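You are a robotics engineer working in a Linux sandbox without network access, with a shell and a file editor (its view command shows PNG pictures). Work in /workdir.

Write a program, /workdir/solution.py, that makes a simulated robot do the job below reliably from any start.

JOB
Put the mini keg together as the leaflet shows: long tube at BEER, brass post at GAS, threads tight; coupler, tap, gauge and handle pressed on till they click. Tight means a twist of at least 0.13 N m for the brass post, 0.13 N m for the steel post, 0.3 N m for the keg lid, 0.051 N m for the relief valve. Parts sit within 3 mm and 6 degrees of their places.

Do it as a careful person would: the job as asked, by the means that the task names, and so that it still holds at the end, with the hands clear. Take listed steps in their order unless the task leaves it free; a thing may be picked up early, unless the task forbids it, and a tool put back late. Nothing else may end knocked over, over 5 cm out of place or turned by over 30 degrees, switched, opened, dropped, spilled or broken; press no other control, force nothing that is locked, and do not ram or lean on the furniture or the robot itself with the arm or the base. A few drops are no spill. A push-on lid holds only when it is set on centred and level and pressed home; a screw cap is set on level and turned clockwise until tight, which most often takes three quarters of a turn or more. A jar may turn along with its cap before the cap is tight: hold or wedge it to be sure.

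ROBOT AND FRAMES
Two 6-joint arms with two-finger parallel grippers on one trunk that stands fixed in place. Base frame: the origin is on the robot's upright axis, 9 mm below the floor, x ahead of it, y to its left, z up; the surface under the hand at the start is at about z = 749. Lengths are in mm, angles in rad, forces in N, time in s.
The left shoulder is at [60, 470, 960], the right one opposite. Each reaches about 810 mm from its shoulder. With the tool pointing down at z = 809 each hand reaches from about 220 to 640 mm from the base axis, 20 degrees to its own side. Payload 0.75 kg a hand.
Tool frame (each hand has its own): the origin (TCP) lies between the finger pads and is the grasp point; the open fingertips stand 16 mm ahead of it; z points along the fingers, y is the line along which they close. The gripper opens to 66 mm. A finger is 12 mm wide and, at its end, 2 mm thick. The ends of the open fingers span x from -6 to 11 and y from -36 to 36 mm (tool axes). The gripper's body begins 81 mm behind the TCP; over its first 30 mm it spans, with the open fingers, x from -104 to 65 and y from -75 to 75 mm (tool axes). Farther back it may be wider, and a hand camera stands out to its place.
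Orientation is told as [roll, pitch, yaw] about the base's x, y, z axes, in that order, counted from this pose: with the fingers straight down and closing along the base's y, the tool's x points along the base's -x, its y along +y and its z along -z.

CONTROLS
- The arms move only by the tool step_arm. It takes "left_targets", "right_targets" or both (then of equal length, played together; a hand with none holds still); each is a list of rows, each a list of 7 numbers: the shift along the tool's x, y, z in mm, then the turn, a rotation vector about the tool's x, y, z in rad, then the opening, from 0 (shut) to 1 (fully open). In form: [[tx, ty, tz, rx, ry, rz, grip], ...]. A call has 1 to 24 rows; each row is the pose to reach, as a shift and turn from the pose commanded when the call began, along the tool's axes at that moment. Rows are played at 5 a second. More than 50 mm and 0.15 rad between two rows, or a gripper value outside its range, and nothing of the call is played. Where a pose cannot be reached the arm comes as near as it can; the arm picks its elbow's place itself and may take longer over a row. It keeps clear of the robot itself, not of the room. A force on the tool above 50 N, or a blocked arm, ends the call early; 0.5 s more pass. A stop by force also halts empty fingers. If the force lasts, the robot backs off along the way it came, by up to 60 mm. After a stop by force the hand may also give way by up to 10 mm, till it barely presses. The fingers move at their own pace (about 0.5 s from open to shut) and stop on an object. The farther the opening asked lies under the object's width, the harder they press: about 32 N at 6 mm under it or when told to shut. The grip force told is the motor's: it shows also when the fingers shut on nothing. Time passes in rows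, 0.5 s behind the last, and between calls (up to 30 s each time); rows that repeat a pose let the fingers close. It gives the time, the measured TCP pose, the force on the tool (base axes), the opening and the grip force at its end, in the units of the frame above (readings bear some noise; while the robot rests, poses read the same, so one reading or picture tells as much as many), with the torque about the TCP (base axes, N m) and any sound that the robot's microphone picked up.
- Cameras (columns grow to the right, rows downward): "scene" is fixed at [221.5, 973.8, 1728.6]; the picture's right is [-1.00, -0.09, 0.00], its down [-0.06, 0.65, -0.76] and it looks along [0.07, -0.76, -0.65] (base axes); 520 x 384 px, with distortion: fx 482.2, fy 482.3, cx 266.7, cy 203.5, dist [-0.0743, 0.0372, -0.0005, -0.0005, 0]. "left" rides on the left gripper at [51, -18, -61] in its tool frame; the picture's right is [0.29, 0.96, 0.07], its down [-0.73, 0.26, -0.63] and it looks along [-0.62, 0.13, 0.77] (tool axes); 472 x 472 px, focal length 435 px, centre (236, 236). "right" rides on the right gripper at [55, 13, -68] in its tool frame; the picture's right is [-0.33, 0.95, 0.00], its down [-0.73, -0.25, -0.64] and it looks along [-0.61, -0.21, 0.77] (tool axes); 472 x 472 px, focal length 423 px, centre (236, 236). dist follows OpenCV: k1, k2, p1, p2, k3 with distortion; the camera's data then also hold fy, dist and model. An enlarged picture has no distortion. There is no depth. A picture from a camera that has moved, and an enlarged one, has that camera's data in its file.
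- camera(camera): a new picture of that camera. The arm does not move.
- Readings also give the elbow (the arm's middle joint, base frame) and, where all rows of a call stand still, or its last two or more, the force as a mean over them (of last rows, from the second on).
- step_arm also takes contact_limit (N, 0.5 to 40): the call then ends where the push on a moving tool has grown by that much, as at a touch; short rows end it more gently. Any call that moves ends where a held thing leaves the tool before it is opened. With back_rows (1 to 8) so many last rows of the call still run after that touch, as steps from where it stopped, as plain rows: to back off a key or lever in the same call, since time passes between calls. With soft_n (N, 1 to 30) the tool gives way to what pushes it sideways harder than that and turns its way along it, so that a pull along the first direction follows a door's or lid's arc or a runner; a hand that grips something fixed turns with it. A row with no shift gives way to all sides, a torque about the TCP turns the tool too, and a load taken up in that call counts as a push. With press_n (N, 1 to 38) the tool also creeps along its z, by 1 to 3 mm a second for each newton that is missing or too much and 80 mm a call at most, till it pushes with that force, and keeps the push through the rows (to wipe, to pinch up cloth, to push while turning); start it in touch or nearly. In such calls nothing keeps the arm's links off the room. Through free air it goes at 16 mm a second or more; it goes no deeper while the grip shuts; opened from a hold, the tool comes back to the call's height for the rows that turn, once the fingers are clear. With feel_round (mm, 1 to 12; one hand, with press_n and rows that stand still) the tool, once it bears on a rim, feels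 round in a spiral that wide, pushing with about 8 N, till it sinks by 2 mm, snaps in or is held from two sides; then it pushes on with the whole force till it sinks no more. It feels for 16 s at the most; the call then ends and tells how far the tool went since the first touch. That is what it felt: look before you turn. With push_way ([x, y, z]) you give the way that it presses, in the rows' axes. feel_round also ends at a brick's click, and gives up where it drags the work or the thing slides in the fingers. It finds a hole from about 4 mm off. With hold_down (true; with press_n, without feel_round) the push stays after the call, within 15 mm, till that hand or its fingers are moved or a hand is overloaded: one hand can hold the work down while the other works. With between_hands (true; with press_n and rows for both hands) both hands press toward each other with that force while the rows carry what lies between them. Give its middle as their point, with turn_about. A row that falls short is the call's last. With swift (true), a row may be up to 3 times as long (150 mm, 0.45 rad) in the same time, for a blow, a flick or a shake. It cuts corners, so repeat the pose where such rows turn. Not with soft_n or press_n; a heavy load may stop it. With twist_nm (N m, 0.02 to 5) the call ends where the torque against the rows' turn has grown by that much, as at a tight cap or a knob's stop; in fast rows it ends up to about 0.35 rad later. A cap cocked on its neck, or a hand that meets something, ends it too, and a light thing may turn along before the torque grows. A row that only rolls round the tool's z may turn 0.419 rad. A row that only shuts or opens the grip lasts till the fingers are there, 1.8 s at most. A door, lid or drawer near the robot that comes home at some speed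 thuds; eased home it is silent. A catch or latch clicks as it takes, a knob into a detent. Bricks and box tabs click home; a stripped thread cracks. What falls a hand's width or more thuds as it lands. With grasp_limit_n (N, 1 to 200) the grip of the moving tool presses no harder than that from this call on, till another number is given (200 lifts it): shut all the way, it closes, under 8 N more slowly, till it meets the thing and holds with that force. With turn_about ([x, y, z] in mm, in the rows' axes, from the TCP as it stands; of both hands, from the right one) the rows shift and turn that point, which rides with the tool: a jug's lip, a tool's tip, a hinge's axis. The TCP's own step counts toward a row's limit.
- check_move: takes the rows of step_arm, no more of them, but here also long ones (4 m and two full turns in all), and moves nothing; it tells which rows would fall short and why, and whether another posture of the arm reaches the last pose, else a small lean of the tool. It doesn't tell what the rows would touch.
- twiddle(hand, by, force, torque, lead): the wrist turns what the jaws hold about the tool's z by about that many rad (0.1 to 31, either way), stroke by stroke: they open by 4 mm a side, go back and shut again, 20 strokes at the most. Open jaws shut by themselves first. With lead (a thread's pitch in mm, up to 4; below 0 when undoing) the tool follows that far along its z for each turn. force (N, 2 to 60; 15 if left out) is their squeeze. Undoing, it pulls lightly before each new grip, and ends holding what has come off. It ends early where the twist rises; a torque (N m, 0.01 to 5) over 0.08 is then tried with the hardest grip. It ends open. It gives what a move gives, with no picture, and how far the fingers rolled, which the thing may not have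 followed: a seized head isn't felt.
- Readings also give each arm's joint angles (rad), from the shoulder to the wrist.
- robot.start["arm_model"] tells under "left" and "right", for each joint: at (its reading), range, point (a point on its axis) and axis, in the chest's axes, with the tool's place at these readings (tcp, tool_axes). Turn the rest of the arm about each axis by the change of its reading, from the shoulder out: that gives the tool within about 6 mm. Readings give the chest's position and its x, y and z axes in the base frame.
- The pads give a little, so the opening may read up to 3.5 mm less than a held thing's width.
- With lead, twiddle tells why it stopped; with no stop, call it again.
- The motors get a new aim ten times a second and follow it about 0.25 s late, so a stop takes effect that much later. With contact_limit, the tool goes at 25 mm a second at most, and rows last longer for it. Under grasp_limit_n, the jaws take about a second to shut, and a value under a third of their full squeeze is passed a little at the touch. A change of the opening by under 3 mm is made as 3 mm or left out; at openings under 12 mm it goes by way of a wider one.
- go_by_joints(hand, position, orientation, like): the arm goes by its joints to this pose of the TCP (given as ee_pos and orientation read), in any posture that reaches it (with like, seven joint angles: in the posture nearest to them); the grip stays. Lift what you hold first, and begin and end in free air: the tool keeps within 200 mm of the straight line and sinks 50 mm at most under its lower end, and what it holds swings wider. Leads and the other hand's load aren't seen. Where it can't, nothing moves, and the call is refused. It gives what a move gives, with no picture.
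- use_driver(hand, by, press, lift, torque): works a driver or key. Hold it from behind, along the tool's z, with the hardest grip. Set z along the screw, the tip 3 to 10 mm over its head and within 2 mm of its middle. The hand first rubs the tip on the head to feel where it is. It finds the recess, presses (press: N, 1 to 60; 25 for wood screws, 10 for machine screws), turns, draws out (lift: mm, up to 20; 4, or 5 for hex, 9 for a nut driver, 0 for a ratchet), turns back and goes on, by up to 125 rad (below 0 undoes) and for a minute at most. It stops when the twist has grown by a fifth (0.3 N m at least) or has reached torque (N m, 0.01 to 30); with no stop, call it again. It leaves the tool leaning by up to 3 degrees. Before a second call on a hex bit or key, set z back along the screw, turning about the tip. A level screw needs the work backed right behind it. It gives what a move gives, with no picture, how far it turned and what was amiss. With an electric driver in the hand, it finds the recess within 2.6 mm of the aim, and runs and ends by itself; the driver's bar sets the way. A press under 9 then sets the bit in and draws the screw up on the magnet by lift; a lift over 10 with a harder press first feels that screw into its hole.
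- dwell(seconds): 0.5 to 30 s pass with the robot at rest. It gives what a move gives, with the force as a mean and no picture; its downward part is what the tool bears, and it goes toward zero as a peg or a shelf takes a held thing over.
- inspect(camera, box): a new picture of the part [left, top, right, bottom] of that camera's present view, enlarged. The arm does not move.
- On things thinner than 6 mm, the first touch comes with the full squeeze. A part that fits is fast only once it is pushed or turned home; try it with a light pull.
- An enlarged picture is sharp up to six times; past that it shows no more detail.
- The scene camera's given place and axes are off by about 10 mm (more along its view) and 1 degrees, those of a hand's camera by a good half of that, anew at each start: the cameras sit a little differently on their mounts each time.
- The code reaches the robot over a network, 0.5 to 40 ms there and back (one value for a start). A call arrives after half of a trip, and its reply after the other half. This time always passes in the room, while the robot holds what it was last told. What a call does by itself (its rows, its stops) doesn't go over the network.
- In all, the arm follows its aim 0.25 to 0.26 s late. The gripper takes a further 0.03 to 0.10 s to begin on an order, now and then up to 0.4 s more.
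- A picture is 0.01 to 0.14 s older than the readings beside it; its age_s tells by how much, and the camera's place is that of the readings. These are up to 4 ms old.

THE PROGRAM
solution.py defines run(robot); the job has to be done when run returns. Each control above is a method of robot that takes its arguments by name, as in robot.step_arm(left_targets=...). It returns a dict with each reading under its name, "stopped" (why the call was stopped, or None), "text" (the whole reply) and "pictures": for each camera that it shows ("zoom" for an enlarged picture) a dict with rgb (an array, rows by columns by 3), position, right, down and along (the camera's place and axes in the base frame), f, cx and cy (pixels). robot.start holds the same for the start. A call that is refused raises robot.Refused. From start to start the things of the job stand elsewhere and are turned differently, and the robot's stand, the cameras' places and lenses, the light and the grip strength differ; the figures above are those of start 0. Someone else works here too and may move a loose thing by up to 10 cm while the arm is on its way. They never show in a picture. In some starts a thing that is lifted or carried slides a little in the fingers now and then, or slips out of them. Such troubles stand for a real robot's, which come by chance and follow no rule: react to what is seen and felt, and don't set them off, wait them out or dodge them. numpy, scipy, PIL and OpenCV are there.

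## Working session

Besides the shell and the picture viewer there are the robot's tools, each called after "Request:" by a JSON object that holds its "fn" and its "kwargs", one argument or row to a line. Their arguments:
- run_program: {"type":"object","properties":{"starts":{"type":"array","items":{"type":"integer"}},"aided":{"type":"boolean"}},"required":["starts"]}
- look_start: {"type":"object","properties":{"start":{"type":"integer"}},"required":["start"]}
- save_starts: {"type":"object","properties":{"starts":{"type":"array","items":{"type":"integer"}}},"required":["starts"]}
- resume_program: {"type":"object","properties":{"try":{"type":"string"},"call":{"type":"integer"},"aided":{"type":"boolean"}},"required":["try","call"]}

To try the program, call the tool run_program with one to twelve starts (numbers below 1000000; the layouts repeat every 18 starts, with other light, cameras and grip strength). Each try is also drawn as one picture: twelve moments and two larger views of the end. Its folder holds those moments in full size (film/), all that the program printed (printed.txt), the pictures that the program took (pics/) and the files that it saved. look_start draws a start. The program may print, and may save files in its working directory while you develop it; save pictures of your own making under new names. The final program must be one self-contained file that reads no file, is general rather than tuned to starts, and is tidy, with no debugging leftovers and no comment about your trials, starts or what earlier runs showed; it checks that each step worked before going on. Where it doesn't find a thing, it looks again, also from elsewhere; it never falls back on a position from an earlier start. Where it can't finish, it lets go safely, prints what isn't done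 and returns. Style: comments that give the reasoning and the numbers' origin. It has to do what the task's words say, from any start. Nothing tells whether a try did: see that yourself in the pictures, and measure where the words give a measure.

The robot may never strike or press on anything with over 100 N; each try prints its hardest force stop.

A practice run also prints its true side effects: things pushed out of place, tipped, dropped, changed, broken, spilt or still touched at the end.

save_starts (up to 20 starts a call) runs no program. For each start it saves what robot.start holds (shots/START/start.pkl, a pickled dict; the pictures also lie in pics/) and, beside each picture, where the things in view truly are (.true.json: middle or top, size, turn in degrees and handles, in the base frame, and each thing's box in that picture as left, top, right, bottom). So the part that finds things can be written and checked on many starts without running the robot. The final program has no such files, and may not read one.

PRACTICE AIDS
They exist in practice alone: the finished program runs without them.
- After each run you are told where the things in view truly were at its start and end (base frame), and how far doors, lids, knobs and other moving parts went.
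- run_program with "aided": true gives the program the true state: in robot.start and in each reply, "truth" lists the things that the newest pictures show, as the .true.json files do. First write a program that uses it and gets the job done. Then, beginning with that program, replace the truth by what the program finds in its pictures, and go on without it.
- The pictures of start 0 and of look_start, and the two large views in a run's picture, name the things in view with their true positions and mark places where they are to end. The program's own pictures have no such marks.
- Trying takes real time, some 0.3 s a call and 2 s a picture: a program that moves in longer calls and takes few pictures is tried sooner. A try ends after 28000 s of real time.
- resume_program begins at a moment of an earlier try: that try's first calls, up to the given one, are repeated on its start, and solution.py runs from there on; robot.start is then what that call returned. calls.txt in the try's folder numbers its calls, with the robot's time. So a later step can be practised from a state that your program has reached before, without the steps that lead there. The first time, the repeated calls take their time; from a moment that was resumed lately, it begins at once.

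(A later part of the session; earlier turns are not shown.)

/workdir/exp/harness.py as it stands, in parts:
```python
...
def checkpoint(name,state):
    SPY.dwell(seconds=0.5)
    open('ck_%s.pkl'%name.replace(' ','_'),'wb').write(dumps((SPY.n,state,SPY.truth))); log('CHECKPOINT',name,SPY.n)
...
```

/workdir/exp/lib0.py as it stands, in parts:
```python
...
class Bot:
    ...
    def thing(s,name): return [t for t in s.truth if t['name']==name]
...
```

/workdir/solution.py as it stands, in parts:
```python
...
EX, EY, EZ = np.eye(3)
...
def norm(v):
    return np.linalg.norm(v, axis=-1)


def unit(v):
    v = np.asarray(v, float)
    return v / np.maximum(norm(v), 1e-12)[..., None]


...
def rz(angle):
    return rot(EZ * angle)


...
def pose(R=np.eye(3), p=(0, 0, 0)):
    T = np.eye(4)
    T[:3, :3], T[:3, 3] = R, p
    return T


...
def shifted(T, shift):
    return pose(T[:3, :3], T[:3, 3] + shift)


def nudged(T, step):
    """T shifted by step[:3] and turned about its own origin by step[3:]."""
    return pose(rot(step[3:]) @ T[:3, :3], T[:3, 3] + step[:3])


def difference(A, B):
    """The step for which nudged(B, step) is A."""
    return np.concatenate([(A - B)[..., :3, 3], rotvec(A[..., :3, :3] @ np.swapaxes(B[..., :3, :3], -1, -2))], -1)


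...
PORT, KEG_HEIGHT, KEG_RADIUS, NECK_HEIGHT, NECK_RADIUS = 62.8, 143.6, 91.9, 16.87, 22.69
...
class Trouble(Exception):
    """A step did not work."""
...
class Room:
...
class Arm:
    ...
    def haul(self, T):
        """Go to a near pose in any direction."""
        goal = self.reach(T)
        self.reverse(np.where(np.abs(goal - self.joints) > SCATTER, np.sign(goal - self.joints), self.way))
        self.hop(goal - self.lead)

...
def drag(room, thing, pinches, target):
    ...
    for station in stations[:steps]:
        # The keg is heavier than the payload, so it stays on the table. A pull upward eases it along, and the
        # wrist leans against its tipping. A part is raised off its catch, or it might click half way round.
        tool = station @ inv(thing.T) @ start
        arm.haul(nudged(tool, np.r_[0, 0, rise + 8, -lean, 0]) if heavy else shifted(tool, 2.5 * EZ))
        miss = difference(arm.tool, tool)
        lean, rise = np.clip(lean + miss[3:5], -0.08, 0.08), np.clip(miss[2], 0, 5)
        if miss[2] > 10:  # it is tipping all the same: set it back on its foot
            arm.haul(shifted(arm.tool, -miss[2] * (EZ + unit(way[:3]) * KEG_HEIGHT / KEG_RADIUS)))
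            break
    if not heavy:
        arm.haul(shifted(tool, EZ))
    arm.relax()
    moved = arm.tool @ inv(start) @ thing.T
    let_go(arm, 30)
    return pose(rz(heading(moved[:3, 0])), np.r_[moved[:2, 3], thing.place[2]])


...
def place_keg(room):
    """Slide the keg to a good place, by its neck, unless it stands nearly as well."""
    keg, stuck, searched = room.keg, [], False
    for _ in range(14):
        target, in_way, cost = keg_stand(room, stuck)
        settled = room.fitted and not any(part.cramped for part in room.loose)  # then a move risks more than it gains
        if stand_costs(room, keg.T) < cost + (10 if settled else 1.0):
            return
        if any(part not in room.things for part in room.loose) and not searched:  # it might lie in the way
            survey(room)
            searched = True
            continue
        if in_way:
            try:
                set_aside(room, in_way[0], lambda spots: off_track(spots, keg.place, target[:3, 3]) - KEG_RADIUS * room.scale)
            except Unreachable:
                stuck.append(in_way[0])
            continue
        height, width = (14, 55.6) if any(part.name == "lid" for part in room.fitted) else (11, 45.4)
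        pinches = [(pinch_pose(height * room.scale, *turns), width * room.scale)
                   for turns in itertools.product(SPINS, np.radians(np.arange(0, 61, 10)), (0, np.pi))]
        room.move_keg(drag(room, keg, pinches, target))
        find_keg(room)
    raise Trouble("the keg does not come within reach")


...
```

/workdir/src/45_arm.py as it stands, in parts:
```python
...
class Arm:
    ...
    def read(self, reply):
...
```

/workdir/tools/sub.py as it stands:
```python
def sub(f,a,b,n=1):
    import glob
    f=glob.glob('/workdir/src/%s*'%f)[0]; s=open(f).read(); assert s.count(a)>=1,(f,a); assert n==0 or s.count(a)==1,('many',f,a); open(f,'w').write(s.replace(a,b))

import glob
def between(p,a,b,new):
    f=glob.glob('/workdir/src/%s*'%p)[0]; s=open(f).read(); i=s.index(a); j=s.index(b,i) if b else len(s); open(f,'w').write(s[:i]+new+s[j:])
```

```bash
cd /workdir; cat exp/job.py; cat tools/build.py; cat tools/L; sed -n 330,520p runs/067_start136/calls.txt | awk '{printf "%s:%s:%s ", $1,$2,substr($4,1,4)}'
```

```text
TN={'short tube':'short gas tube','long tube':'long dip tube','poppet':'poppet','brass post':'brass post','steel post':'steel post','seal':'lid seal','lid':'keg lid','valve':'relief valve','coupler':'gas coupler','tap':'beer tap','gauge':'pressure gauge','handle':'tap handle','keg':'mini keg'}
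STOP=None
def tr(robot,*names):
    if not robot.truth: return
    robot.camera(camera='scene')
    for n in names: log('TRUTH',n,[(t['centre'],t['yaw'],t['tilt'],t['foot_top_z']) for t in robot.truth.get(TN[n],[])])
def main(robot,room):
    if room is None:
        room=Room(); [Arm(robot,s,room) for s in('left','right')]; room.stage=0
    try:
        if room.stage<1: persist(room,calibrate); room.stage=1; checkpoint('cal',room)
        if room.stage<2:
            persist(room,find_parts); room.stage=2; checkpoint('found',room)
            miss=[p.name for p in room.parts if p not in room.things]
            if miss: print('missing',miss)
        if STOP=='found': return
        if room.stage<3: persist(room,place_keg); room.stage=3; tr(robot,'keg'); checkpoint('keg',room)
        if STOP=='keg': return
        for i,part in enumerate(room.parts):
            if part.done: continue
            log('=====',part.name); persist(room,fit_up_to,part); tr(robot,part.name,'keg'); checkpoint('p%d'%i,room)
            if STOP==i: return
        print('DONE')
    except Trouble as t: print('GAVE UP',t,room.at_work and room.at_work.name)
    withdraw(room)
#!/usr/bin/env python3
"""build.py exp/eN.py [checkpoint file] -> dev solution.py"""
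import sys,glob,base64
s='\n\n'.join(open(f).read() for f in sorted(glob.glob('/workdir/src/*.py')))+'\n\n'+open('/workdir/exp/harness.py').read()
for a in sys.argv[1:]:
    s+='\nRESUME=%r\n'%base64.b64encode(open(a,'rb').read()) if a.endswith('.pkl') else '\n'+open(a).read()
compile(s,'solution.py','exec'); open('/workdir/solution.py','w').write(s)
#!/bin/bash
# L RUN START FROM TO
awk -v a=$3 -v b=$4 '{n=substr($1,2)+0} n>=a&&n<=b' /workdir/runs/$1_start$2/log.txt | sed -E 's/  */ /g; s/\[ /[/g; s/ \]/]/g; s/^(#[0-9]+) [0-9]+/\1/; s/([0-9]+\.[0-9]{2})[0-9]+/\1/g' | cut -c1-150
330:622.6:step 331:622.6:insp 332:625.6:step 333:625.6:insp 334:626.6:go_b 335:627.4:go_b 336:628.1:go_b 337:628.9:go_b 338:629.7:go_b 339:630.4:go_b 340:632.5:step 341:633.9:step 342:634.7:go_b 343:635.5:go_b 344:636.3:go_b 345:637.1:go_b 346:637.9:go_b 347:638.6:go_b 348:639.5:step 349:641.0:step 350:643.0:step 351:643.0:insp 352:646.0:step 353:646.0:insp 354:647.0:go_b 355:647.8:go_b 356:648.5:go_b 357:649.3:go_b 358:650.1:go_b 359:650.8:go_b 360:652.9:step 361:654.3:step 362:655.1:go_b 363:655.9:go_b 364:656.7:go_b 365:657.5:go_b 366:658.3:go_b 367:659.0:go_b 368:659.9:step 369:661.4:step 370:663.4:step 371:663.4:insp 372:666.5:step 373:666.5:insp 374:667.5:go_b 375:668.2:go_b 376:669.0:go_b 377:669.8:go_b 378:670.5:go_b 379:671.3:go_b 380:673.4:step 381:674.3:step 382:675.1:go_b 383:675.9:go_b 384:676.6:go_b 385:677.5:go_b 386:678.2:go_b 387:678.9:go_b 388:680.0:step 389:681.5:step 390:683.5:step 391:683.5:insp 392:686.6:step 393:686.6:insp 394:687.6:go_b 395:688.4:go_b 396:689.1:go_b 397:689.9:go_b 398:692.5:step 399:693.9:step 400:694.7:go_b 401:695.4:go_b 402:696.2:go_b 403:697.1:go_b 404:697.8:go_b 405:698.5:go_b 406:699.6:step 407:701.1:step 408:703.1:step 409:703.1:insp 410:706.1:step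 411:706.1:insp 412:707.1:go_b 413:707.8:go_b 414:708.6:go_b 415:709.4:go_b 416:710.1:go_b 417:710.9:go_b 418:713.0:step 419:714.4:step 420:715.2:go_b 421:716.0:go_b 422:716.8:go_b 423:717.6:go_b 424:718.3:go_b 425:719.4:step 426:720.9:step 427:722.9:step 428:722.9:insp 429:725.9:step 430:725.9:insp 431:726.9:go_b 432:727.6:go_b 433:728.4:go_b 434:729.2:go_b 435:729.9:go_b 436:730.7:go_b 437:732.8:step 438:733.7:step 439:734.5:go_b 440:735.3:go_b 441:736.1:go_b 442:736.9:go_b 443:737.6:go_b 444:738.4:go_b 445:739.5:step 446:741.0:step 447:743.0:step 448:743.0:insp 449:745.9:step 450:745.9:insp 451:746.9:go_b 452:747.6:go_b 453:748.4:go_b 454:749.1:go_b 455:751.3:step 456:752.7:step 457:753.5:go_b 458:754.2:go_b 459:755.1:go_b 460:755.8:go_b 461:756.5:go_b 462:757.6:step 463:759.1:step 464:761.1:step 465:761.2:insp 466:764.0:step 467:764.0:insp 468:764.9:go_b 469:765.7:go_b 470:766.5:go_b 471:767.3:go_b 472:768.0:go_b 473:768.8:go_b 474:769.6:go_b 475:770.4:go_b 476:771.1:go_b 477:771.9:go_b 478:774.0:step 479:774.9:step 480:775.6:go_b 481:776.4:go_b 482:777.2:go_b 483:778.0:go_b 484:778.8:go_b 485:779.5:go_b 486:780.4:step 487:781.9:step 488:783.9:step 489:783.9:insp 490:785.8:step 491:785.8:insp 492:788.5:step 493:788.5:insp 494:789.4:go_b 495:790.2:go_b 496:790.9:go_b 497:791.6:go_b 498:792.4:go_b 499:794.5:step 500:795.4:step 501:796.2:go_b 502:797.0:go_b 503:797.7:go_b 504:798.6:go_b 505:799.3:go_b 506:800.0:go_b 507:801.1:step 508:802.6:step 509:804.6:step 510:804.6:insp 511:808.8:step 512:810.2:go_b 513:814.7:step 514:814.7:insp 515:816.6:go_b 516:817.4:go_b 517:818.1:go_b 518:818.8:go_b 519:819.6:go_b 520:822.2:step 
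```

```bash
cd /workdir; printf "TRIES=8\nSTOP='keg'\n" > /tmp/o.py; python3 tools/build.py exp/job.py /tmp/o.py
```

```text
(no output)
```

Request:
{"fn": "run_program", "kwargs": {
  "starts": [136],
  "aided": true
}}

```text
start 136: the program ran to its end; ended at 2559 s after 1893 calls; force stops 0; side effects: none; picture: runs/068_start136/film.png
truly, at the start (base frame, mm): mini keg middle [551.0, 38.0, 819.0], turned -84.0 degrees; short gas tube middle [654.0, 258.0, 756.0], turned 96.0 degrees; poppet middle [475.0, 321.0, 771.0], turned -2.0 degrees; long dip tube middle [434.0, 428.0, 814.0], turned 130.0 degrees; poppet middle [495.0, 268.0, 771.0], turned 150.0 degrees; lid seal middle [561.0, -157.0, 753.0], turned -79.0 degrees; brass post middle [294.0, 98.0, 744.0], turned 99.0 degrees; gas coupler middle [343.0, -303.0, 745.0], turned 148.0 degrees; steel post middle [409.0, 164.0, 744.0], turned 109.0 degrees; beer tap middle [492.0, -304.0, 743.0], turned -75.0 degrees; keg lid middle [331.0, 321.0, 745.0], turned 20.0 degrees; relief valve middle [355.0, 242.0, 742.0], turned 115.0 degrees; pressure gauge middle [355.0, -193.0, 741.0], turned 164.0 degrees; tap handle middle [398.0, -85.0, 743.0], turned -59.0 degrees; tube rack middle [465.0, 345.0, 748.0], turned -69.0 degrees; drying board middle [576.0, -229.0, 742.0], turned -79.0 degrees
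truly, at the end (base frame, mm): mini keg middle [458.0, 25.0, 819.0], turned -114.0 degrees; short gas tube middle [654.0, 258.0, 756.0], turned 96.0 degrees; poppet middle [475.0, 321.0, 771.0], turned -2.0 degrees; long dip tube middle [434.0, 428.0, 814.0], turned 130.0 degrees; poppet middle [495.0, 268.0, 771.0], turned 150.0 degrees; lid seal middle [561.0, -157.0, 753.0], turned -79.0 degrees; brass post middle [304.0, 500.0, 749.0], turned 29.0 degrees; gas coupler middle [343.0, -303.0, 745.0], turned 148.0 degrees; steel post middle [409.0, 164.0, 744.0], turned 109.0 degrees; beer tap middle [492.0, -304.0, 743.0], turned -75.0 degrees; keg lid middle [331.0, 321.0, 745.0], turned 20.0 degrees; relief valve middle [355.0, 242.0, 742.0], turned 115.0 degrees; pressure gauge middle [355.0, -193.0, 741.0], turned 164.0 degrees; tap handle middle [424.0, -425.0, 743.0], turned 80.0 degrees; tube rack middle [465.0, 345.0, 748.0], turned -69.0 degrees
GAVE UP the keg does not come within reach None
calls 1893 clock 2559.0 cpu 200 wall 1652
```

```bash
cd /workdir; cp old/final_v3.py solution.py; grep -nE "stand|drag|haul|Trouble|trouble|retry" runs/068_start136/log.txt | sed -E 's/  */ /g; s/([0-9]+\.[0-9]{2})[0-9]+/\1/g' | cut -c1-170 | head -120
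```

```text
89:#193 411 stand [320. 10. 888.15] 0.0 4.37 inf ['brass post', 'handle']
102:#224 468 stand [320. 10. 888.15] 0.0 3.17 inf ['handle']
115:#254 519 stand [320. 10. 888.15] 0.0 1.97 inf []
116:#254 519 drag keg left [-230.24 -29.16 0. 0. 0. 0. ] 16 16 tilt 0.52
122:#266 535 haul [ 7.46 4.68 4.13 0.00 -0.01 -0.00] [16.2 -9.8 -3.7]
123:#267 536 haul [13.02 10.75 9.69 0.00 -0.02 -0.00] [17.5 -7.1 -3.4]
124:#268 537 haul [15.76 11.85 16.13 -0.00 -0.00 -0.00] [16.6 -4.6 -1.6]
126:#275 544 stand [320. 10. 888.15] 0.0 1.96 inf []
127:#275 544 drag keg left [-229.36 -30.63 0. 0. 0. 0. ] 16 16 tilt 0.69
132:#284 554 haul [ 8.25 4.80 3.93 0.00 -0.02 -0.00] [16. -8.7 -3.6]
133:#285 555 haul [12.10 9.06 10.80 0.00 -0.01 0.00] [16.1 -6.7 -3.2]
135:#292 562 stand [320. 10. 888.15] 0.0 1.95 inf []
136:#292 562 drag keg left [-227.61 -28.23 0. 0. 0. 0. ] 16 16 tilt 0.52
143:#305 575 haul [ 8.52 5.44 3.61 0.00 -0.01 0.00] [ 17.3 -10. -4.4]
144:#306 576 haul [13.81 11.36 9.04 0.01 -0.02 -0.00] [18.1 -7.7 -3.4]
145:#307 577 haul [16.70 12.68 15.33 -0.00 -0.00 -0.00] [16.4 -4.9 -1.1]
147:#314 584 stand [320. 10. 888.15] 0.0 1.94 inf []
148:#314 584 drag keg left [-226.62 -28.77 0. 0. 0. 0. ] 16 16 tilt 0.52
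154:#325 595 haul [ 7.56 5.03 3.50 0.01 -0.01 -0.00] [16.9 -9.5 -3.5]
155:#326 596 haul [14.21 10.98 8.69 0.00 -0.02 -0.00] [17.6 -7.9 -3. ]
156:#327 597 haul [16.48 12.75 15.31 -0.00 -0.01 -0. ] [17.4 -5.5 -1. ]
158:#334 604 stand [320. 10. 888.15] 0.0 1.93 inf []
159:#334 604 drag keg left [-225.51 -28.97 0. 0. 0. 0. ] 16 16 tilt 0.52
164:#343 614 haul [ 8.33 5.16 3.83 0.00 -0.01 0.00] [15.7 -9.5 -2.8]
165:#344 614 haul [12.99 10.43 9.26 0.01 -0.02 -0.00] [16.2 -7.8 -3.4]
166:#345 615 haul [16.53 12.42 15.12 -0.00 -0.01 -0.00] [16.5 -5.6 -0.3]
168:#352 622 stand [320. 10. 888.15] 0.0 1.93 inf []
169:#352 622 drag keg left [-224.69 -29.84 0. 0. 0. 0. ] 16 16 tilt 0.52
175:#363 634 haul [ 8.43 5.01 3.52 0.00 -0.01 0.00] [14.7 -9.6 -3.2]
176:#364 635 haul [13.36 10.25 8.93 0.00 -0.02 -0.00] [17.1 -6.6 -3.4]
177:#365 636 haul [16.22 12.13 15.28 -0.00 -0.00 -0.00] [15.7 -4.5 -2.4]
179:#372 642 stand [320. 10. 888.15] 0.0 1.92 inf []
180:#372 642 drag keg left [-223.82 -30.07 0. 0. 0. 0. ] 16 16 tilt 0.52
185:#381 653 haul [ 8.93 5.73 3.38 0.00 -0.01 0.01] [16.6 -9. -3.9]
186:#382 654 haul [13.54 10.65 8.86 0.00 -0.01 -0.00] [17.3 -7. -1.8]
187:#383 654 haul [16.73 13.04 14.53 0. -0.01 -0.00] [16.8 -4.5 -1.9]
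189:#390 661 stand [320. 10. 888.15] 0.0 1.92 inf []
190:#390 661 drag keg left [-223.60 -31.22 0. 0. 0. 0. ] 16 16 tilt 0.52
196:#401 673 haul [ 7.72 4.75 3.81 0.01 -0.01 -0.00] [15.6 -9.8 -3.4]
197:#402 674 haul [13.05 10.81 9.36 0.00 -0.01 -0.00] [17.1 -7.1 -3.1]
198:#403 675 haul [16.43 11.73 14.95 -0.00 -0.01 -0.00] [14.6 -4.2 -2.1]
200:#410 682 stand [320. 10. 888.15] 0.0 1.92 inf []
201:#410 682 drag keg left [-223.16 -31.82 0. 0. 0. 0. ] 16 16 tilt 0.52
206:#419 692 haul [ 7.82 4.40 3.8 0.01 -0.01 -0. ] [ 15.4 -10. -3.3]
207:#420 693 haul [12.97 10.11 9.12 0.00 -0.01 -0. ] [16.8 -8.5 -3.3]
208:#421 694 haul [15.74 12.00 15.31 -0.00 -0.01 0.00] [15.9 -4.8 -0.9]
210:#428 701 stand [320. 10. 888.15] 0.0 1.91 inf []
211:#428 701 drag keg left [-221.46 -32.43 0. 0. 0. 0. ] 15 15 tilt 0.52
216:#437 710 haul [ 9.33 6.02 3.57 0.00 -0.01 0.00] [17.5 -9.3 -4. ]
217:#438 711 haul [14.87 11.70 9.09 0.01 -0.02 -0.00] [16.8 -7.4 -3.4]
218:#439 712 haul [17.57 13.07 15.55 -0.00 -0.01 -0. ] [16.9 -3.8 -0.6]
220:#446 719 stand [320. 10. 888.15] 0.0 1.91 inf []
221:#446 719 drag keg left [-221.14 -33.07 0. 0. 0. 0. ] 15 15 tilt 0.52
227:#457 731 haul [ 8.18 5.65 3.99 0.01 -0.01 0. ] [16.5 -9.7 -3.4]
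228:#458 732 haul [14.22 10.91 8.97 0.00 -0.02 -0.00] [17.2 -7. -3.8]
229:#459 732 haul [17.44 12.77 15.65 -0.00 -0.00 -0.00] [17. -4.5 -1.8]
231:#466 740 stand [320. 10. 888.15] 0.0 1.90 inf []
232:#466 740 drag keg left [-219.87 -33.07 0. 0. 0. 0. ] 15 15 tilt 0.52
238:#476 750 haul [ 8.11 5.22 3.82 0.01 -0.01 -0. ] [14.7 -9.8 -3.9]
239:#477 751 haul [13.44 10.75 9.44 0.00 -0.01 -0.00] [16.1 -6.8 -3.7]
240:#478 752 haul [17.08 12.38 15.49 -0.00 -0.00 0.00] [15.6 -4.7 -1.5]
244:#487 762 stand [320. 10. 888.15] 0.0 1.89 inf []
245:#487 762 drag keg left [-218.50 -34.67 0. 0. 0. 0. ] 15 15 tilt 0.69
251:#498 774 haul [ 8.71 5.82 4.12 0.00 -0.02 -0. ] [15.6 -7.9 -4.7]
252:#499 775 haul [11.5 8.88 11.62 0.00 -0.01 -0.00] [16.8 -6.3 -4. ]
254:#506 782 stand [320. 10. 888.15] 0.0 1.87 inf []
255:#506 782 drag keg left [-216.54 -31.42 0. 0. 0. 0. ] 15 15 tilt 0.69
261:#517 794 haul [ 8.91 5.35 3.58 0.00 -0.02 -0.00] [17.5 -8.7 -4.5]
262:#518 795 haul [11.98 8.62 10.81 0.00 -0.01 0.00] [16.4 -6.5 -3.5]
264:#525 802 stand [320. 10. 888.15] 0.0 1.86 inf []
265:#525 802 drag keg left [-215.13 -29.27 0. 0. 0. 0. ] 15 15 tilt 0.69
270:#534 812 haul [ 8.34 4.99 3.95 0.00 -0.02 -0.00] [16.1 -8.1 -5.1]
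271:#535 813 haul [11.82 8.30 10.77 0. -0.01 0.00] [16. -6.4 -4. ]
273:#542 819 stand [320. 10. 888.15] 0.0 1.85 inf []
274:#542 819 drag keg left [-213.81 -27.86 0. 0. 0. 0. ] 15 15 tilt 0.52
280:#553 830 haul [ 7.94 5.11 3.99 0.00 -0.01 -0.00] [15.4 -9.3 -3.7]
281:#554 831 haul [13.28 9.68 9.72 0.00 -0.02 -0.00] [17.5 -8.3 -2.8]
282:#555 832 haul [15.86 12.47 16.32 -0.00 -0.00 0. ] [15.8 -5. -1.6]
284:#562 839 stand [320. 10. 888.15] 0.0 1.85 inf []
285:#562 839 drag keg left [-212.79 -28.51 0. 0. 0. 0. ] 15 15 tilt 0.52
290:#571 850 haul [ 8.05 5.15 3.67 0.00 -0.01 0.00] [15.9 -9.2 -4.1]
291:#572 851 haul [12.88 8.80 9.13 0.00 -0.01 -0.00] [15.6 -7.7 -3.3]
292:#573 852 haul [16.09 11.24 15.24 -0.00 -0.01 0. ] [15.7 -6.6 -1. ]
294:#580 859 stand [320. 10. 888.15] 0.0 1.85 inf []
295:#580 859 drag keg left [-212.46 -30.51 0. 0. 0. 0. ] 15 15 tilt 0.69
308:#593 877 haul [ 8.11 4.8 3.86 0.00 -0.02 -0.00] [17.1 -9.3 -4.2]
309:#594 878 haul [12.27 7.92 10.25 -0.00 -0.01 -0.00] [16.3 -8.6 -3.8]
311:#601 886 stand [320. 10. 888.15] 0.0 1.83 inf []
312:#601 886 drag keg left [-210.09 -27.25 0. 0. 0. 0. ] 15 15 tilt 0.69
317:#610 898 haul [ 9.11 5.05 3.25 0.00 -0.02 0.00] [16.2 -8.8 -4. ]
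318:#611 899 haul [12.50 8.54 10.21 0. -0.01 0.00] [16.4 -6. -3.5]
320:#618 906 stand [320. 10. 888.15] 0.0 1.82 inf []
321:#618 906 drag keg left [-209.17 -26.27 0. 0. 0. 0. ] 15 15 tilt 0.52
327:#632 929 haul [ 8.84 5.66 3.62 0.00 -0.01 0.00] [ 15.1 -10.1 -3.7]
328:#633 930 haul [12.97 8.76 9.29 0.00 -0.02 -0.00] [16.4 -8.6 -3.8]
329:#634 930 haul [16.28 11.70 15.36 -0.00 -0.01 0. ] [16.1 -5.9 -2.2]
331:#641 938 stand [320. 10. 888.15] 0.0 1.82 inf []
332:#641 938 drag keg left [-209.32 -27.03 0. 0. 0. 0. ] 15 15 tilt 0.52
338:#652 950 haul [ 8.67 5.16 3.34 0.00 -0.01 0.00] [14.9 -9.6 -3.6]
339:#653 951 haul [14.01 10.33 8.63 0.00 -0.02 -0.00] [16.1 -8. -3.1]
340:#654 952 haul [15.78 12.31 15.86 -0.00 -0.00 -0.00] [16.1 -5.1 -1. ]
342:#661 958 stand [320. 10. 888.15] 0.0 1.82 inf []
343:#661 958 drag keg left [-208.06 -27.20 0. 0. 0. 0. ] 14 14 tilt 0.69
349:#674 976 haul [ 9.40 5.49 3.76 0.00 -0.01 0.00] [15.8 -8. -5. ]
350:#675 977 haul [13.59 10.43 9.81 0.00 -0.02 -0.00] [15.7 -7. -3.7]
351:#676 978 haul [16.46 12.56 16.53 -0.00 -0.01 -0.00] [17.7 -4.3 -2.1]
353:#683 988 stand [320. 10. 888.15] 0.0 1.81 inf []
354:#683 988 drag keg left [-207.25 -27.09 0. 0. 0. 0. ] 14 14 tilt 0.69
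359:#692 998 haul [ 9.20 5.58 4.06 0.00 -0.01 0.00] [15.6 -8.2 -4.2]
360:#693 999 haul [13.05 9.62 10.43 0.00 -0.02 0.00] [16.5 -6.1 -3.4]
362:#700 1005 stand [320. 10. 888.15] 0.0 1.81 inf []
363:#700 1005 drag keg left [-207.61 -26.89 0. 0. 0. 0. ] 14 14 tilt 0.69
368:#709 1016 haul [ 9.30 5.96 3.65 0.00 -0.02 0.00] [17.3 -7.3 -4.4]
369:#710 1016 haul [13.48 9.62 10.40 -0.00 -0.01 0.01] [15.7 -5.5 -4.9]
371:#717 1023 stand [320. 10. 888.15] 0.0 1.81 inf []
372:#717 1023 drag keg left [-207.19 -26.13 0. 0. 0. 0. ] 14 14 tilt 0.52
377:#728 1040 haul [ 9.03 6.06 3.57 0.01 -0.01 0.00] [16.1 -9.2 -4.2]
378:#729 1041 haul [14.75 10.47 9.13 0.00 -0.02 0.00] [17.4 -6.8 -3.5]
379:#730 1042 haul [14.28 10.7 17.97 -0.01 0.00 0.00] [15.6 -4.4 0.1]
381:#737 1050 stand [320. 10. 888.15] 0.0 1.81 inf []
```

```bash
cd /workdir; grep -n "KEG_RADIUS =\|KEG_HEIGHT =\|KEG_RADIUS, \|^STAND" src/*; grep -n "def haul" -A 22 src/*; grep -n "def relax" -A 14 src/*; grep -n "def play" -A 40 src/* | cut -d- -f3- ; cat exp/harness.py; ls runs/068_start136
```

```text
src/25_parts.py:8:PORT, KEG_HEIGHT, KEG_RADIUS, NECK_HEIGHT, NECK_RADIUS = 62.8, 143.6, 91.9, 16.87, 22.69
src/25_parts.py:44:    "keg": [Solid([(0, -KEG_HEIGHT, 0, "black"), (90.4, -KEG_HEIGHT, 0, "black"), (KEG_RADIUS, -142.1, 0, "black"),
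src/25_parts.py:45:                   (KEG_RADIUS, -122.6, 0, "black"), (90.26, -121.6, 0.5, "steel")]
src/40_room.py:4:STAND = 177.0  # the robot's own platform, a slab from z = 772 to 840, reaches this far ahead
src/45_arm.py:178:    def haul(self, T):
src/45_arm.py-179-        """Go to a near pose in any direction."""
src/45_arm.py-180-        goal = self.reach(T)
src/45_arm.py-181-        self.reverse(np.where(np.abs(goal - self.joints) > SCATTER, np.sign(goal - self.joints), self.way))
src/45_arm.py-182-        self.hop(goal - self.lead)
src/45_arm.py-183-
src/45_arm.py-184-    def reverse(self, way):
src/45_arm.py-185-        """Change the lead for joints that are now to be driven another way."""
src/45_arm.py-186-        self.lead = self.lead + self.lag(self.joints, way) - self.lag(self.joints, self.way)
src/45_arm.py-187-        self.way = way
src/45_arm.py-188-
src/45_arm.py-189-    def levers(self, joints, point):
src/45_arm.py-190-        """Each joint's torque (N m) for a newton that a point of the tool presses down with."""
src/45_arm.py-191-        heights = carried(np.r_[point, 0][None], self.chain.tool(joints + 1e-3 * np.eye(7, 6)))[:, 0, 2]
src/45_arm.py-192-        return heights[6] - heights[:6]
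src/45_arm.py-193-
src/45_arm.py-194-    def bear(self, T, point, force):
src/45_arm.py-195-        """Press straight down with a point of the tool, keeping the pose T but for its height.
src/45_arm.py-196-
src/45_arm.py-197-        The joints are springs, so each is commanded on by its share of the load. A command that just lies
src/45_arm.py-198-        deeper would load them unevenly, and tilt the tool and shove the keg.
src/45_arm.py-199-        """
src/45_arm.py-200-        goal = self.reach(shifted(T, EZ * (apply(self.tool, point) - apply(T, point))))
src/45_arm.py:207:    def relax(self):
src/45_arm.py-208-        """Command the place where the arm is, so that it neither creeps on nor springs when it lets go."""
src/45_arm.py-209-        self.way = np.zeros(6)
src/45_arm.py-210-        self.lead = self.lag(self.joints, self.way)
src/45_arm.py-211-        with contextlib.suppress(Trouble):  # a stop relaxes it just as well
src/45_arm.py-212-            self.hop(self.joints - self.lead)
src/45_arm.py-213-
src/45_arm.py-214-    def roll(self, angle, step, **options):
src/45_arm.py-215-        """Turn the last joint alone. Gives why it stopped early, or None."""
src/45_arm.py-216-        count = int(abs(angle) / step) + 1
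src/45_arm.py-217-        commands = np.linspace(self.command, self.command + np.eye(6)[5] * angle, count + 1)[np.r_[1:count + 1, count]]
src/45_arm.py-218-        for first in range(0, len(commands), 24):
src/45_arm.py-219-            batch = commands[first:first + 24]
src/45_arm.py-220-            if self.step(self.ideal.tool(batch), **options)["stopped"]:
src/45_arm.py-221-                self.forget_command()
# ===== DEV HARNESS =====
import pickle, io, time, base64, sys, zlib
np.set_printoptions(precision=3,suppress=True,linewidth=220)
_LOGF=None; SPY=None
def log(*a):
    global _LOGF
    if SPY is None: return
    if _LOGF is None: _LOGF=open('log.txt','w',buffering=1)
    print('#%d %.0f'%(SPY.n,SPY.clock),*[round(float(x),3) if isinstance(x,(float,np.floating)) else x for x in a],file=_LOGF)
class Spy:
    def __init__(s,robot,n=0):
        s.r=robot; s.start=robot.start; s.Refused=robot.Refused; s.n=n; s.calls=[]; s.truth={}; s.clock=robot.start.get('clock',0); s.note(robot.start); s.looks={}
    def note(s,r):
        k={}
        for t in r.get('truth') or []: k.setdefault(t['name'],[]).append(t)
        s.truth.update(k)
    def __getattr__(s,name):
        f=getattr(s.r,name)
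        def call(**k):
            try: r=f(**k)
            except s.Refused: log('REFUSED',name,np.round(k.get('like',0),2)); raise
            s.n+=1; s.note(r); s.clock=r.get('clock',s.clock)
            s.calls.append((s.n,name,k,{a:(b if a!='pictures' else {c:{x:y for x,y in p.items() if x!='rgb'} for c,p in b.items()}) for a,b in r.items()}))
            known=('stopped','text','clock','truth','pictures','taken')
            ex={a:b for a,b in r.items() if a not in known and not a.startswith(('left_','right_','chest')) and 'joints allow' not in a}
            if r['stopped'] or (ex and name not in('inspect','check_move','camera')): log('  >>',name,r['stopped'],ex)
            return r
        return call
class _P(pickle.Pickler):
    def persistent_id(s,o):
        if isinstance(o,Spy): return 'SPY'
        if isinstance(o,type) and globals().get(o.__name__) is o and o.__module__==Spy.__module__: return o.__name__
        if isinstance(o,np.ndarray) and o.size>100000 and o.dtype==np.uint8: return 'BIG'
class _U(pickle.Unpickler):
    def persistent_load(s,i): return np.zeros((472,472,3),np.uint8) if i=='BIG' else globals()[i]
def dumps(o):
    b=io.BytesIO(); _P(b,4).dump(o); return zlib.compress(b.getvalue())
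def loads(b): return _U(io.BytesIO(zlib.decompress(b))).load()
def checkpoint(name,state):
    SPY.dwell(seconds=0.5)
    open('ck_%s.pkl'%name.replace(' ','_'),'wb').write(dumps((SPY.n,state,SPY.truth))); log('CHECKPOINT',name,SPY.n)
_look=Arm.look
def _spy_look(s,*a,**k):
    p=_look(s,*a,**k); p.number=SPY.n
    SPY.looks[SPY.n]=dict(side=s.side,camera=p.camera,f=p.f,centre=p.centre,tool=s.tool,joints=s.joints,width=s.width,scale=s.room.scale,table=s.room.table,things=[(t.name,t.T,t.in_hand is not None) for t in s.room.things])
    return p
Arm.look=_spy_look
RESUME=None; BANK=None
def run(robot):
    global SPY
    SPY=Spy(robot); state=None; t0=time.process_time(); w0=time.time()
    if RESUME:
        SPY.n,state,tr=loads(base64.b64decode(RESUME)); SPY.truth={**tr,**SPY.truth}
    elif BANK:
        key='%.0f_%.0f'%tuple(robot.start['left_ee_pos'][:2])
        _,state,tr=loads(open('/workdir/bank/%s_%s.pkl'%(key,BANK),'rb').read()); SPY.truth={**tr,**SPY.truth}
        for arm in state.arms:
            arm.read(robot.start); arm.way=np.zeros(6); arm.command=arm.joints-arm.lag(arm.joints,arm.way); arm.opening=arm.width
        state.parts[:2]=sorted(state.parts[:2],key=lambda p:p.name)
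        for i,old in enumerate(state.parts):
            new=Part(SEATS[i],state.scale); new.T=old.T; old.__dict__=new.__dict__
    try: main(SPY,state)
    finally:
        pickle.dump((SPY.calls,SPY.looks),open('calls.pkl','wb')); print('calls',SPY.n,'clock',SPY.clock,'cpu %.0f'%(time.process_time()-t0),'wall %.0f'%(time.time()-w0))
calls.pkl
calls.txt
ck_cal.pkl
ck_found.pkl
film
film.png
log.txt
pics
printed.txt
solution.py
```

```bash
cd /workdir; for d in runs/061_* runs/066_*; do [ -f $d/log.txt ] && python3 - $d <<'E'
import sys,re,numpy as np
d=sys.argv[1]; L=open(d+'/log.txt').read().splitlines()
out=[];cur=None
for l in L:
    if ' drag keg' in l:
        n=[float(x) for x in re.findall(r'-?\d+\.?\d*',l.split('drag keg')[1])]; cur=[l.split('drag keg')[1].split()[0],n,[]]; out.append(cur)
    elif ' drag ' in l: cur=None
    elif 'haul' in l and cur: cur[2].append([float(x) for x in re.findall(r'-?\d+\.?\d*',l.split('haul')[1])])
print(d[5:],end=' ')
for s,n,h in out:
    h=np.array(h)
    if len(h): print('|',s[0],'way',int(np.hypot(n[0],n[1])),'spin %.1f'%n[5],'n',len(h),'/',int(n[6]),'zmax %.0f'%h[:,2].max(),'F %.0f'%np.median(np.hypot(h[:,6],h[:,7])),'Fz %.0f'%np.median(h[:,8]),end=' ')
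print()
E
done
```

```text
061_start100 | l way 231 spin 0.0 n 16 / 16 zmax 0 F 10 Fz -7 
061_start101 | r way 104 spin 1.0 n 7 / 7 zmax -1 F 10 Fz -5 | r way 73 spin 0.0 n 5 / 5 zmax 1 F 11 Fz -0 
061_start103 | r way 168 spin 0.0 n 12 / 12 zmax -0 F 9 Fz -6 
061_start78 | r way 98 spin 0.0 n 7 / 7 zmax -1 F 9 Fz -2 
061_start84 | r way 92 spin -0.5 n 7 / 7 zmax 0 F 8 Fz -4 
061_start86 | l way 115 spin -0.5 n 8 / 8 zmax 0 F 10 Fz -3 
061_start87 | l way 177 spin -0.3 n 12 / 12 zmax 2 F 13 Fz -8 
061_start95 | l way 49 spin 1.3 n 7 / 7 zmax 9 F 6 Fz -16 
061_start96 | r way 97 spin 0.0 n 7 / 7 zmax -0 F 9 Fz -4 
061_start97 | l way 34 spin -0.8 n 4 / 4 zmax 2 F 3 Fz -13 
061_start98 | r way 154 spin 0.0 n 11 / 11 zmax 1 F 8 Fz -2 
061_start99 | l way 192 spin 0.0 n 13 / 13 zmax 3 F 12 Fz -7 
066_start112 | l way 237 spin 0.0 n 16 / 16 zmax 0 F 10 Fz -3 
066_start115 
066_start116 | r way 154 spin 0.0 n 11 / 11 zmax 1 F 10 Fz -6 
066_start117 | r way 187 spin 0.0 n 13 / 13 zmax 0 F 10 Fz -5 
066_start118 | l way 231 spin 0.0 n 16 / 16 zmax 0 F 9 Fz -6 
066_start119 | r way 103 spin 1.0 n 7 / 7 zmax 2 F 12 Fz -4 | r way 84 spin 0.0 n 6 / 6 zmax 3 F 13 Fz -5 | r way 10 spin 0.0 n 1 / 1 zmax 1 F 15 Fz 0 | l way 8 spin 0.0 n 1 / 1 zmax 0 F 17 Fz -5 
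066_start120 | r way 92 spin -0.5 n 7 / 7 zmax 0 F 8 Fz -4 
066_start121 | r way 168 spin 0.0 n 12 / 12 zmax 6 F 9 Fz -5 
066_start122 | l way 115 spin -0.5 n 8 / 8 zmax 0 F 10 Fz -4 
066_start123 | l way 178 spin -0.3 n 12 / 12 zmax -0 F 9 Fz -7 
066_start124 | r way 170 spin 0.0 n 12 / 12 zmax -0 F 9 Fz -3 
066_start125 | r way 191 spin 0.0 n 13 / 13 zmax 0 F 10 Fz -7 | r way 39 spin 0.0 n 3 / 3 zmax 5 F 6 Fz -14 
```

```bash
cd /workdir; cp -r src old/src_v3; grep -n "^class Room" -A 32 src/40*; grep -n "^def nudged" -A 6 src/*; grep -n "def hop" -A 25 src/45*; grep -n "drag(\|place_keg" src/*; grep CHECKPOINT runs/068_start136/log.txt; grep -n "^def persist" -A 32 src/80*
```

```text
79:class Room:
80-    def __init__(self):
81-        self.table = 760.0  # the highest that the task allows, till the calibration has measured it
82-        self.scale = 1.07  # the middle of the kits' sizes, likewise
83-        self.things = [Thing("stand", [box(400, 1600, 68)], at(STAND - 200, 0, 772)),
84-                       Thing("mast", [box(400, 600, 1200)], at(-250, 0, 700))]
85-        self.keg = Thing("keg", sized("keg", self.scale), at(450, 0, 749 + KEG_HEIGHT * self.scale))  # till it is seen
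86-        self.things.append(self.keg)
87-        # What may stand on a table that has not been surveyed: parts up to the long tube's height, and the leaflet behind.
88-        self.unknown = [Thing("parts", [box(700, 1500, 190)], at(540, 0, 760)),
89-                        Thing("far", [box(300, 1500, 290)], at(760, 0, 760))]
90-        self.arms = []
91-        self.holders = []  # the rack and the drying board
92-        self.parts = []  # in the leaflet's order; those whose places are known are also among the things
93-        self.fitted = []  # the parts that are on their seats
94-        self.top = self.backdrop = None  # where the table's top is, and what stands behind it
95-        self.at_work = None  # the part that is being fitted
96-        self.failures = 0  # how often the present step has failed
97-        self.chance = np.random.default_rng(0)
98-
99-    @property
100-    def loose(self):
101-        return [part for part in self.parts if part not in self.fitted]
102-
103-    @contextlib.contextmanager
104-    def unsurveyed(self):
105-        """Keep the arms high for a while."""
106-        self.things += self.unknown
107-        try:
108-            yield
109-        finally:
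110-            self.forget(*self.unknown)
111-
src/10_geometry.py:76:def nudged(T, step):
src/10_geometry.py-77-    """T shifted by step[:3] and turned about its own origin by step[3:]."""
src/10_geometry.py-78-    return pose(rot(step[3:]) @ T[:3, :3], T[:3, 3] + step[:3])
src/10_geometry.py-79-
src/10_geometry.py-80-
src/10_geometry.py-81-def difference(A, B):
src/10_geometry.py-82-    """The step for which nudged(B, step) is A."""
133:    def hop(self, command):
134-        """Go to a near command by the joints. That ends within 0.3 mm of the same place each time; rows scatter by 1 mm."""
135-        T = self.ideal.tool(command)
136-        self.call(self.robot.go_by_joints, hand=self.side, position=T[:3, 3].tolist(),
137-                  orientation=Rotation.from_matrix(T[:3, :3] @ DOWN).as_euler("xyz").tolist(),
138-                  like=np.insert(command * self.signs, 2, 0).tolist())
139-        self.command = command
140-        if self.reply["stopped"]:
141-            self.forget_command()
142-            raise Trouble(f"the {self.side} arm was stopped: {self.reply['stopped']}")
143-
144-    def reach(self, T, near=None):
145-        """The posture for a pose that is like the present posture, or like the one given."""
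146-        near = self.joints if near is None else near
147-        joints = self.chain.nearest(T, near)
148-        if leeway(joints) < -0.06 or np.abs(joints - near)[:5].max() > 1.5:
149-            raise Trouble(f"the {self.side} arm does not reach the work")
150-        return joints
151-
152-    def aim(self, T, point, onward, tolerance, tries=5):
153-        """Come to the pose T so that a point of the tool is exact, ready to glide on in the direction onward.
154-
155-        Every joint takes a run-up from the side it will come from, so its friction
156-        lags it alike each time, and the miss of one try corrects the next.
157-        """
158-        goal = self.reach(T)
src/65_handling.py:206:def drag(room, thing, pinches, target):
src/72_fastening.py:102:            part.T = drag(room, part, pinches, room.seat_pose(part.seat, sits.height))
src/75_keg.py:60:def place_keg(room):
src/75_keg.py:81:        room.move_keg(drag(room, keg, pinches, target))
src/80_job.py:77:        place_keg(room)
#87 151 CHECKPOINT cal 87
#193 411 CHECKPOINT found 193
31:def persist(room, step, *arguments):
32-    """Do a step; after trouble, tidy up, look again and try anew."""
33-    trouble = None
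34-    for attempt in range(TRIES):
35-        room.failures = attempt
36-        try:
37-            if trouble:
38-                disengage(room)
39-                if room.parts:
40-                    find_keg(room)
41-                for arm in room.arms:
42-                    if arm.held and (isinstance(trouble, Lost) or attempt % 3 == 0):
43-                        set_aside(room, arm.held)
44-                if isinstance(trouble, Unreachable) and room.at_work:
45-                    make_room(room, room.at_work)
46-            return step(room, *arguments)
47-        except (Trouble, ValueError) as error:
48-            log("TROUBLE", error, __import__("traceback").format_exc() if not isinstance(error, Trouble) else "")
49-            trouble = error
50-    raise trouble
51-
52-
53-def find_parts(room):
54-    room.parts = room.parts or [Part(seat, room.scale) for seat in SEATS]
55-    for _ in range(3):  # a part that is still missing then may be hidden behind the keg, and is searched for in its turn
56-        survey(room)
57-        if len(room.holders) == 2 and all(part in room.things for part in room.parts):
58-            break
59-
60-
61-def put_on(room, part):
62-    """Get a part onto its seat, unless it is there."""
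63-    room.at_work = part
```

```bash
cd /workdir; python3 - <<'E'
exec(open('tools/sub.py').read())
sub('40','''        self.at_work = None  # the part that is being fitted
''','''        self.keg_tips = False  # whether the keg has been felt to tip when it was to slide
        self.at_work = None  # the part that is being fitted
''')
sub('65','''def drag(room, thing, pinches, target):
    """Slide and turn an upright thing toward the target, as far as one grasp allows."""
    way = difference(target, thing.T)
    count = int(max(norm(way[:3]) / 15, abs(way[5]) / 0.2)) + 1
    stations = [nudged(thing.T, way * share) for share in np.arange(1, count + 1) / count]
''','''def drag(room, thing, pinches, target, walk=False):
    """Slide and turn an upright thing toward the target, as far as one grasp allows.

    To walk it is to twist it to and fro on the way. Its foot then slips anyway, some three times as far round
    as onward, so that friction leaves only about a fifth of the pull that would tip it.
    """
    way = difference(target, thing.T)
    count = int(max(norm(way[:3]) / (8 if walk else 15), abs(way[5]) / 0.2)) + 1
    stations = [nudged(thing.T, way * n / count) @ pose(rz(0.15 * (-1) ** n * (walk and n < count))) for n in range(1, count + 1)]
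''')
sub('75','''        height, width = (14, 55.6) if any(part.name == "lid" for part in room.fitted) else (11, 45.4)
''','''        lidded = any(part.name == "lid" for part in room.fitted)  # it is then held by the lid, which walking would undo
        height, width = (14, 55.6) if lidded else (11, 45.4)
''')
sub('75','''drag(room, keg, pinches, target))''','''drag(room, keg, pinches, target, room.keg_tips and not lidded))''')
sub('65','''            arm.haul(shifted(arm.tool, -miss[2] * (EZ + unit(way[:3]) * KEG_HEIGHT / KEG_RADIUS)))
''','''            arm.haul(shifted(arm.tool, -miss[2] * (EZ + unit(way[:3]) * KEG_HEIGHT / KEG_RADIUS)))
            room.keg_tips = True
''')
E
cat > /tmp/o.py <<'E'
TRIES=1
STOP='keg'
Room.keg_tips=False
_drag=drag; _n=[0]
def drag(room,*a):
    _n[0]+=1
    if _n[0]==1 and not getattr(room,'ckd',0): room.ckd=1; checkpoint('drag',room)
    if _n[0]>5: raise Trouble('enough')
    return _drag(room,*a)
E
python3 tools/build.py exp/job.py /tmp/o.py runs/068_start136/ck_found.pkl
```

```text
(no output)
```

Request:
{"fn": "resume_program", "kwargs": {
  "try": "068_start136",
  "call": 193,
  "aided": true
}}

```text
start 136: the program ran to its end; ended at 630 s after 152 calls; force stops 0; side effects: none; picture: runs/069_start136/film.png
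truly, at the start (base frame, mm): mini keg middle [551.0, 38.0, 819.0], turned -84.0 degrees; short gas tube middle [654.0, 258.0, 756.0], turned 96.0 degrees; poppet middle [475.0, 321.0, 771.0], turned -2.0 degrees; long dip tube middle [434.0, 428.0, 814.0], turned 130.0 degrees; poppet middle [495.0, 268.0, 771.0], turned 150.0 degrees; lid seal middle [561.0, -157.0, 753.0], turned -79.0 degrees; brass post middle [294.0, 98.0, 744.0], turned 99.0 degrees; gas coupler middle [343.0, -303.0, 745.0], turned 148.0 degrees; steel post middle [409.0, 164.0, 744.0], turned 109.0 degrees; beer tap middle [492.0, -304.0, 743.0], turned -75.0 degrees; keg lid middle [331.0, 321.0, 745.0], turned 20.0 degrees; relief valve middle [355.0, 242.0, 742.0], turned 115.0 degrees; pressure gauge middle [355.0, -193.0, 741.0], turned 164.0 degrees; tap handle middle [398.0, -85.0, 743.0], turned -59.0 degrees; tube rack middle [465.0, 345.0, 748.0], turned -69.0 degrees; drying board middle [576.0, -229.0, 742.0], turned -79.0 degrees
truly, at the end (base frame, mm): mini keg middle [322.0, 15.0, 819.0], turned -100.0 degrees; short gas tube middle [654.0, 258.0, 756.0], turned 96.0 degrees; poppet middle [475.0, 321.0, 771.0], turned -2.0 degrees; long dip tube middle [434.0, 428.0, 814.0], turned 130.0 degrees; poppet middle [495.0, 268.0, 771.0], turned 150.0 degrees; lid seal middle [561.0, -157.0, 753.0], turned -79.0 degrees; brass post middle [304.0, 499.0, 749.0], turned 29.0 degrees; gas coupler middle [343.0, -303.0, 745.0], turned 148.0 degrees; steel post middle [409.0, 164.0, 744.0], turned 109.0 degrees; beer tap middle [492.0, -304.0, 743.0], turned -75.0 degrees; keg lid middle [331.0, 321.0, 745.0], turned 20.0 degrees; relief valve middle [355.0, 242.0, 742.0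], turned 115.0 degrees; pressure gauge middle [355.0, -193.0, 741.0], turned 164.0 degrees; tap handle middle [424.0, -425.0, 743.0], turned 80.0 degrees
calls 345 clock 630.3 cpu 14 wall 162
```

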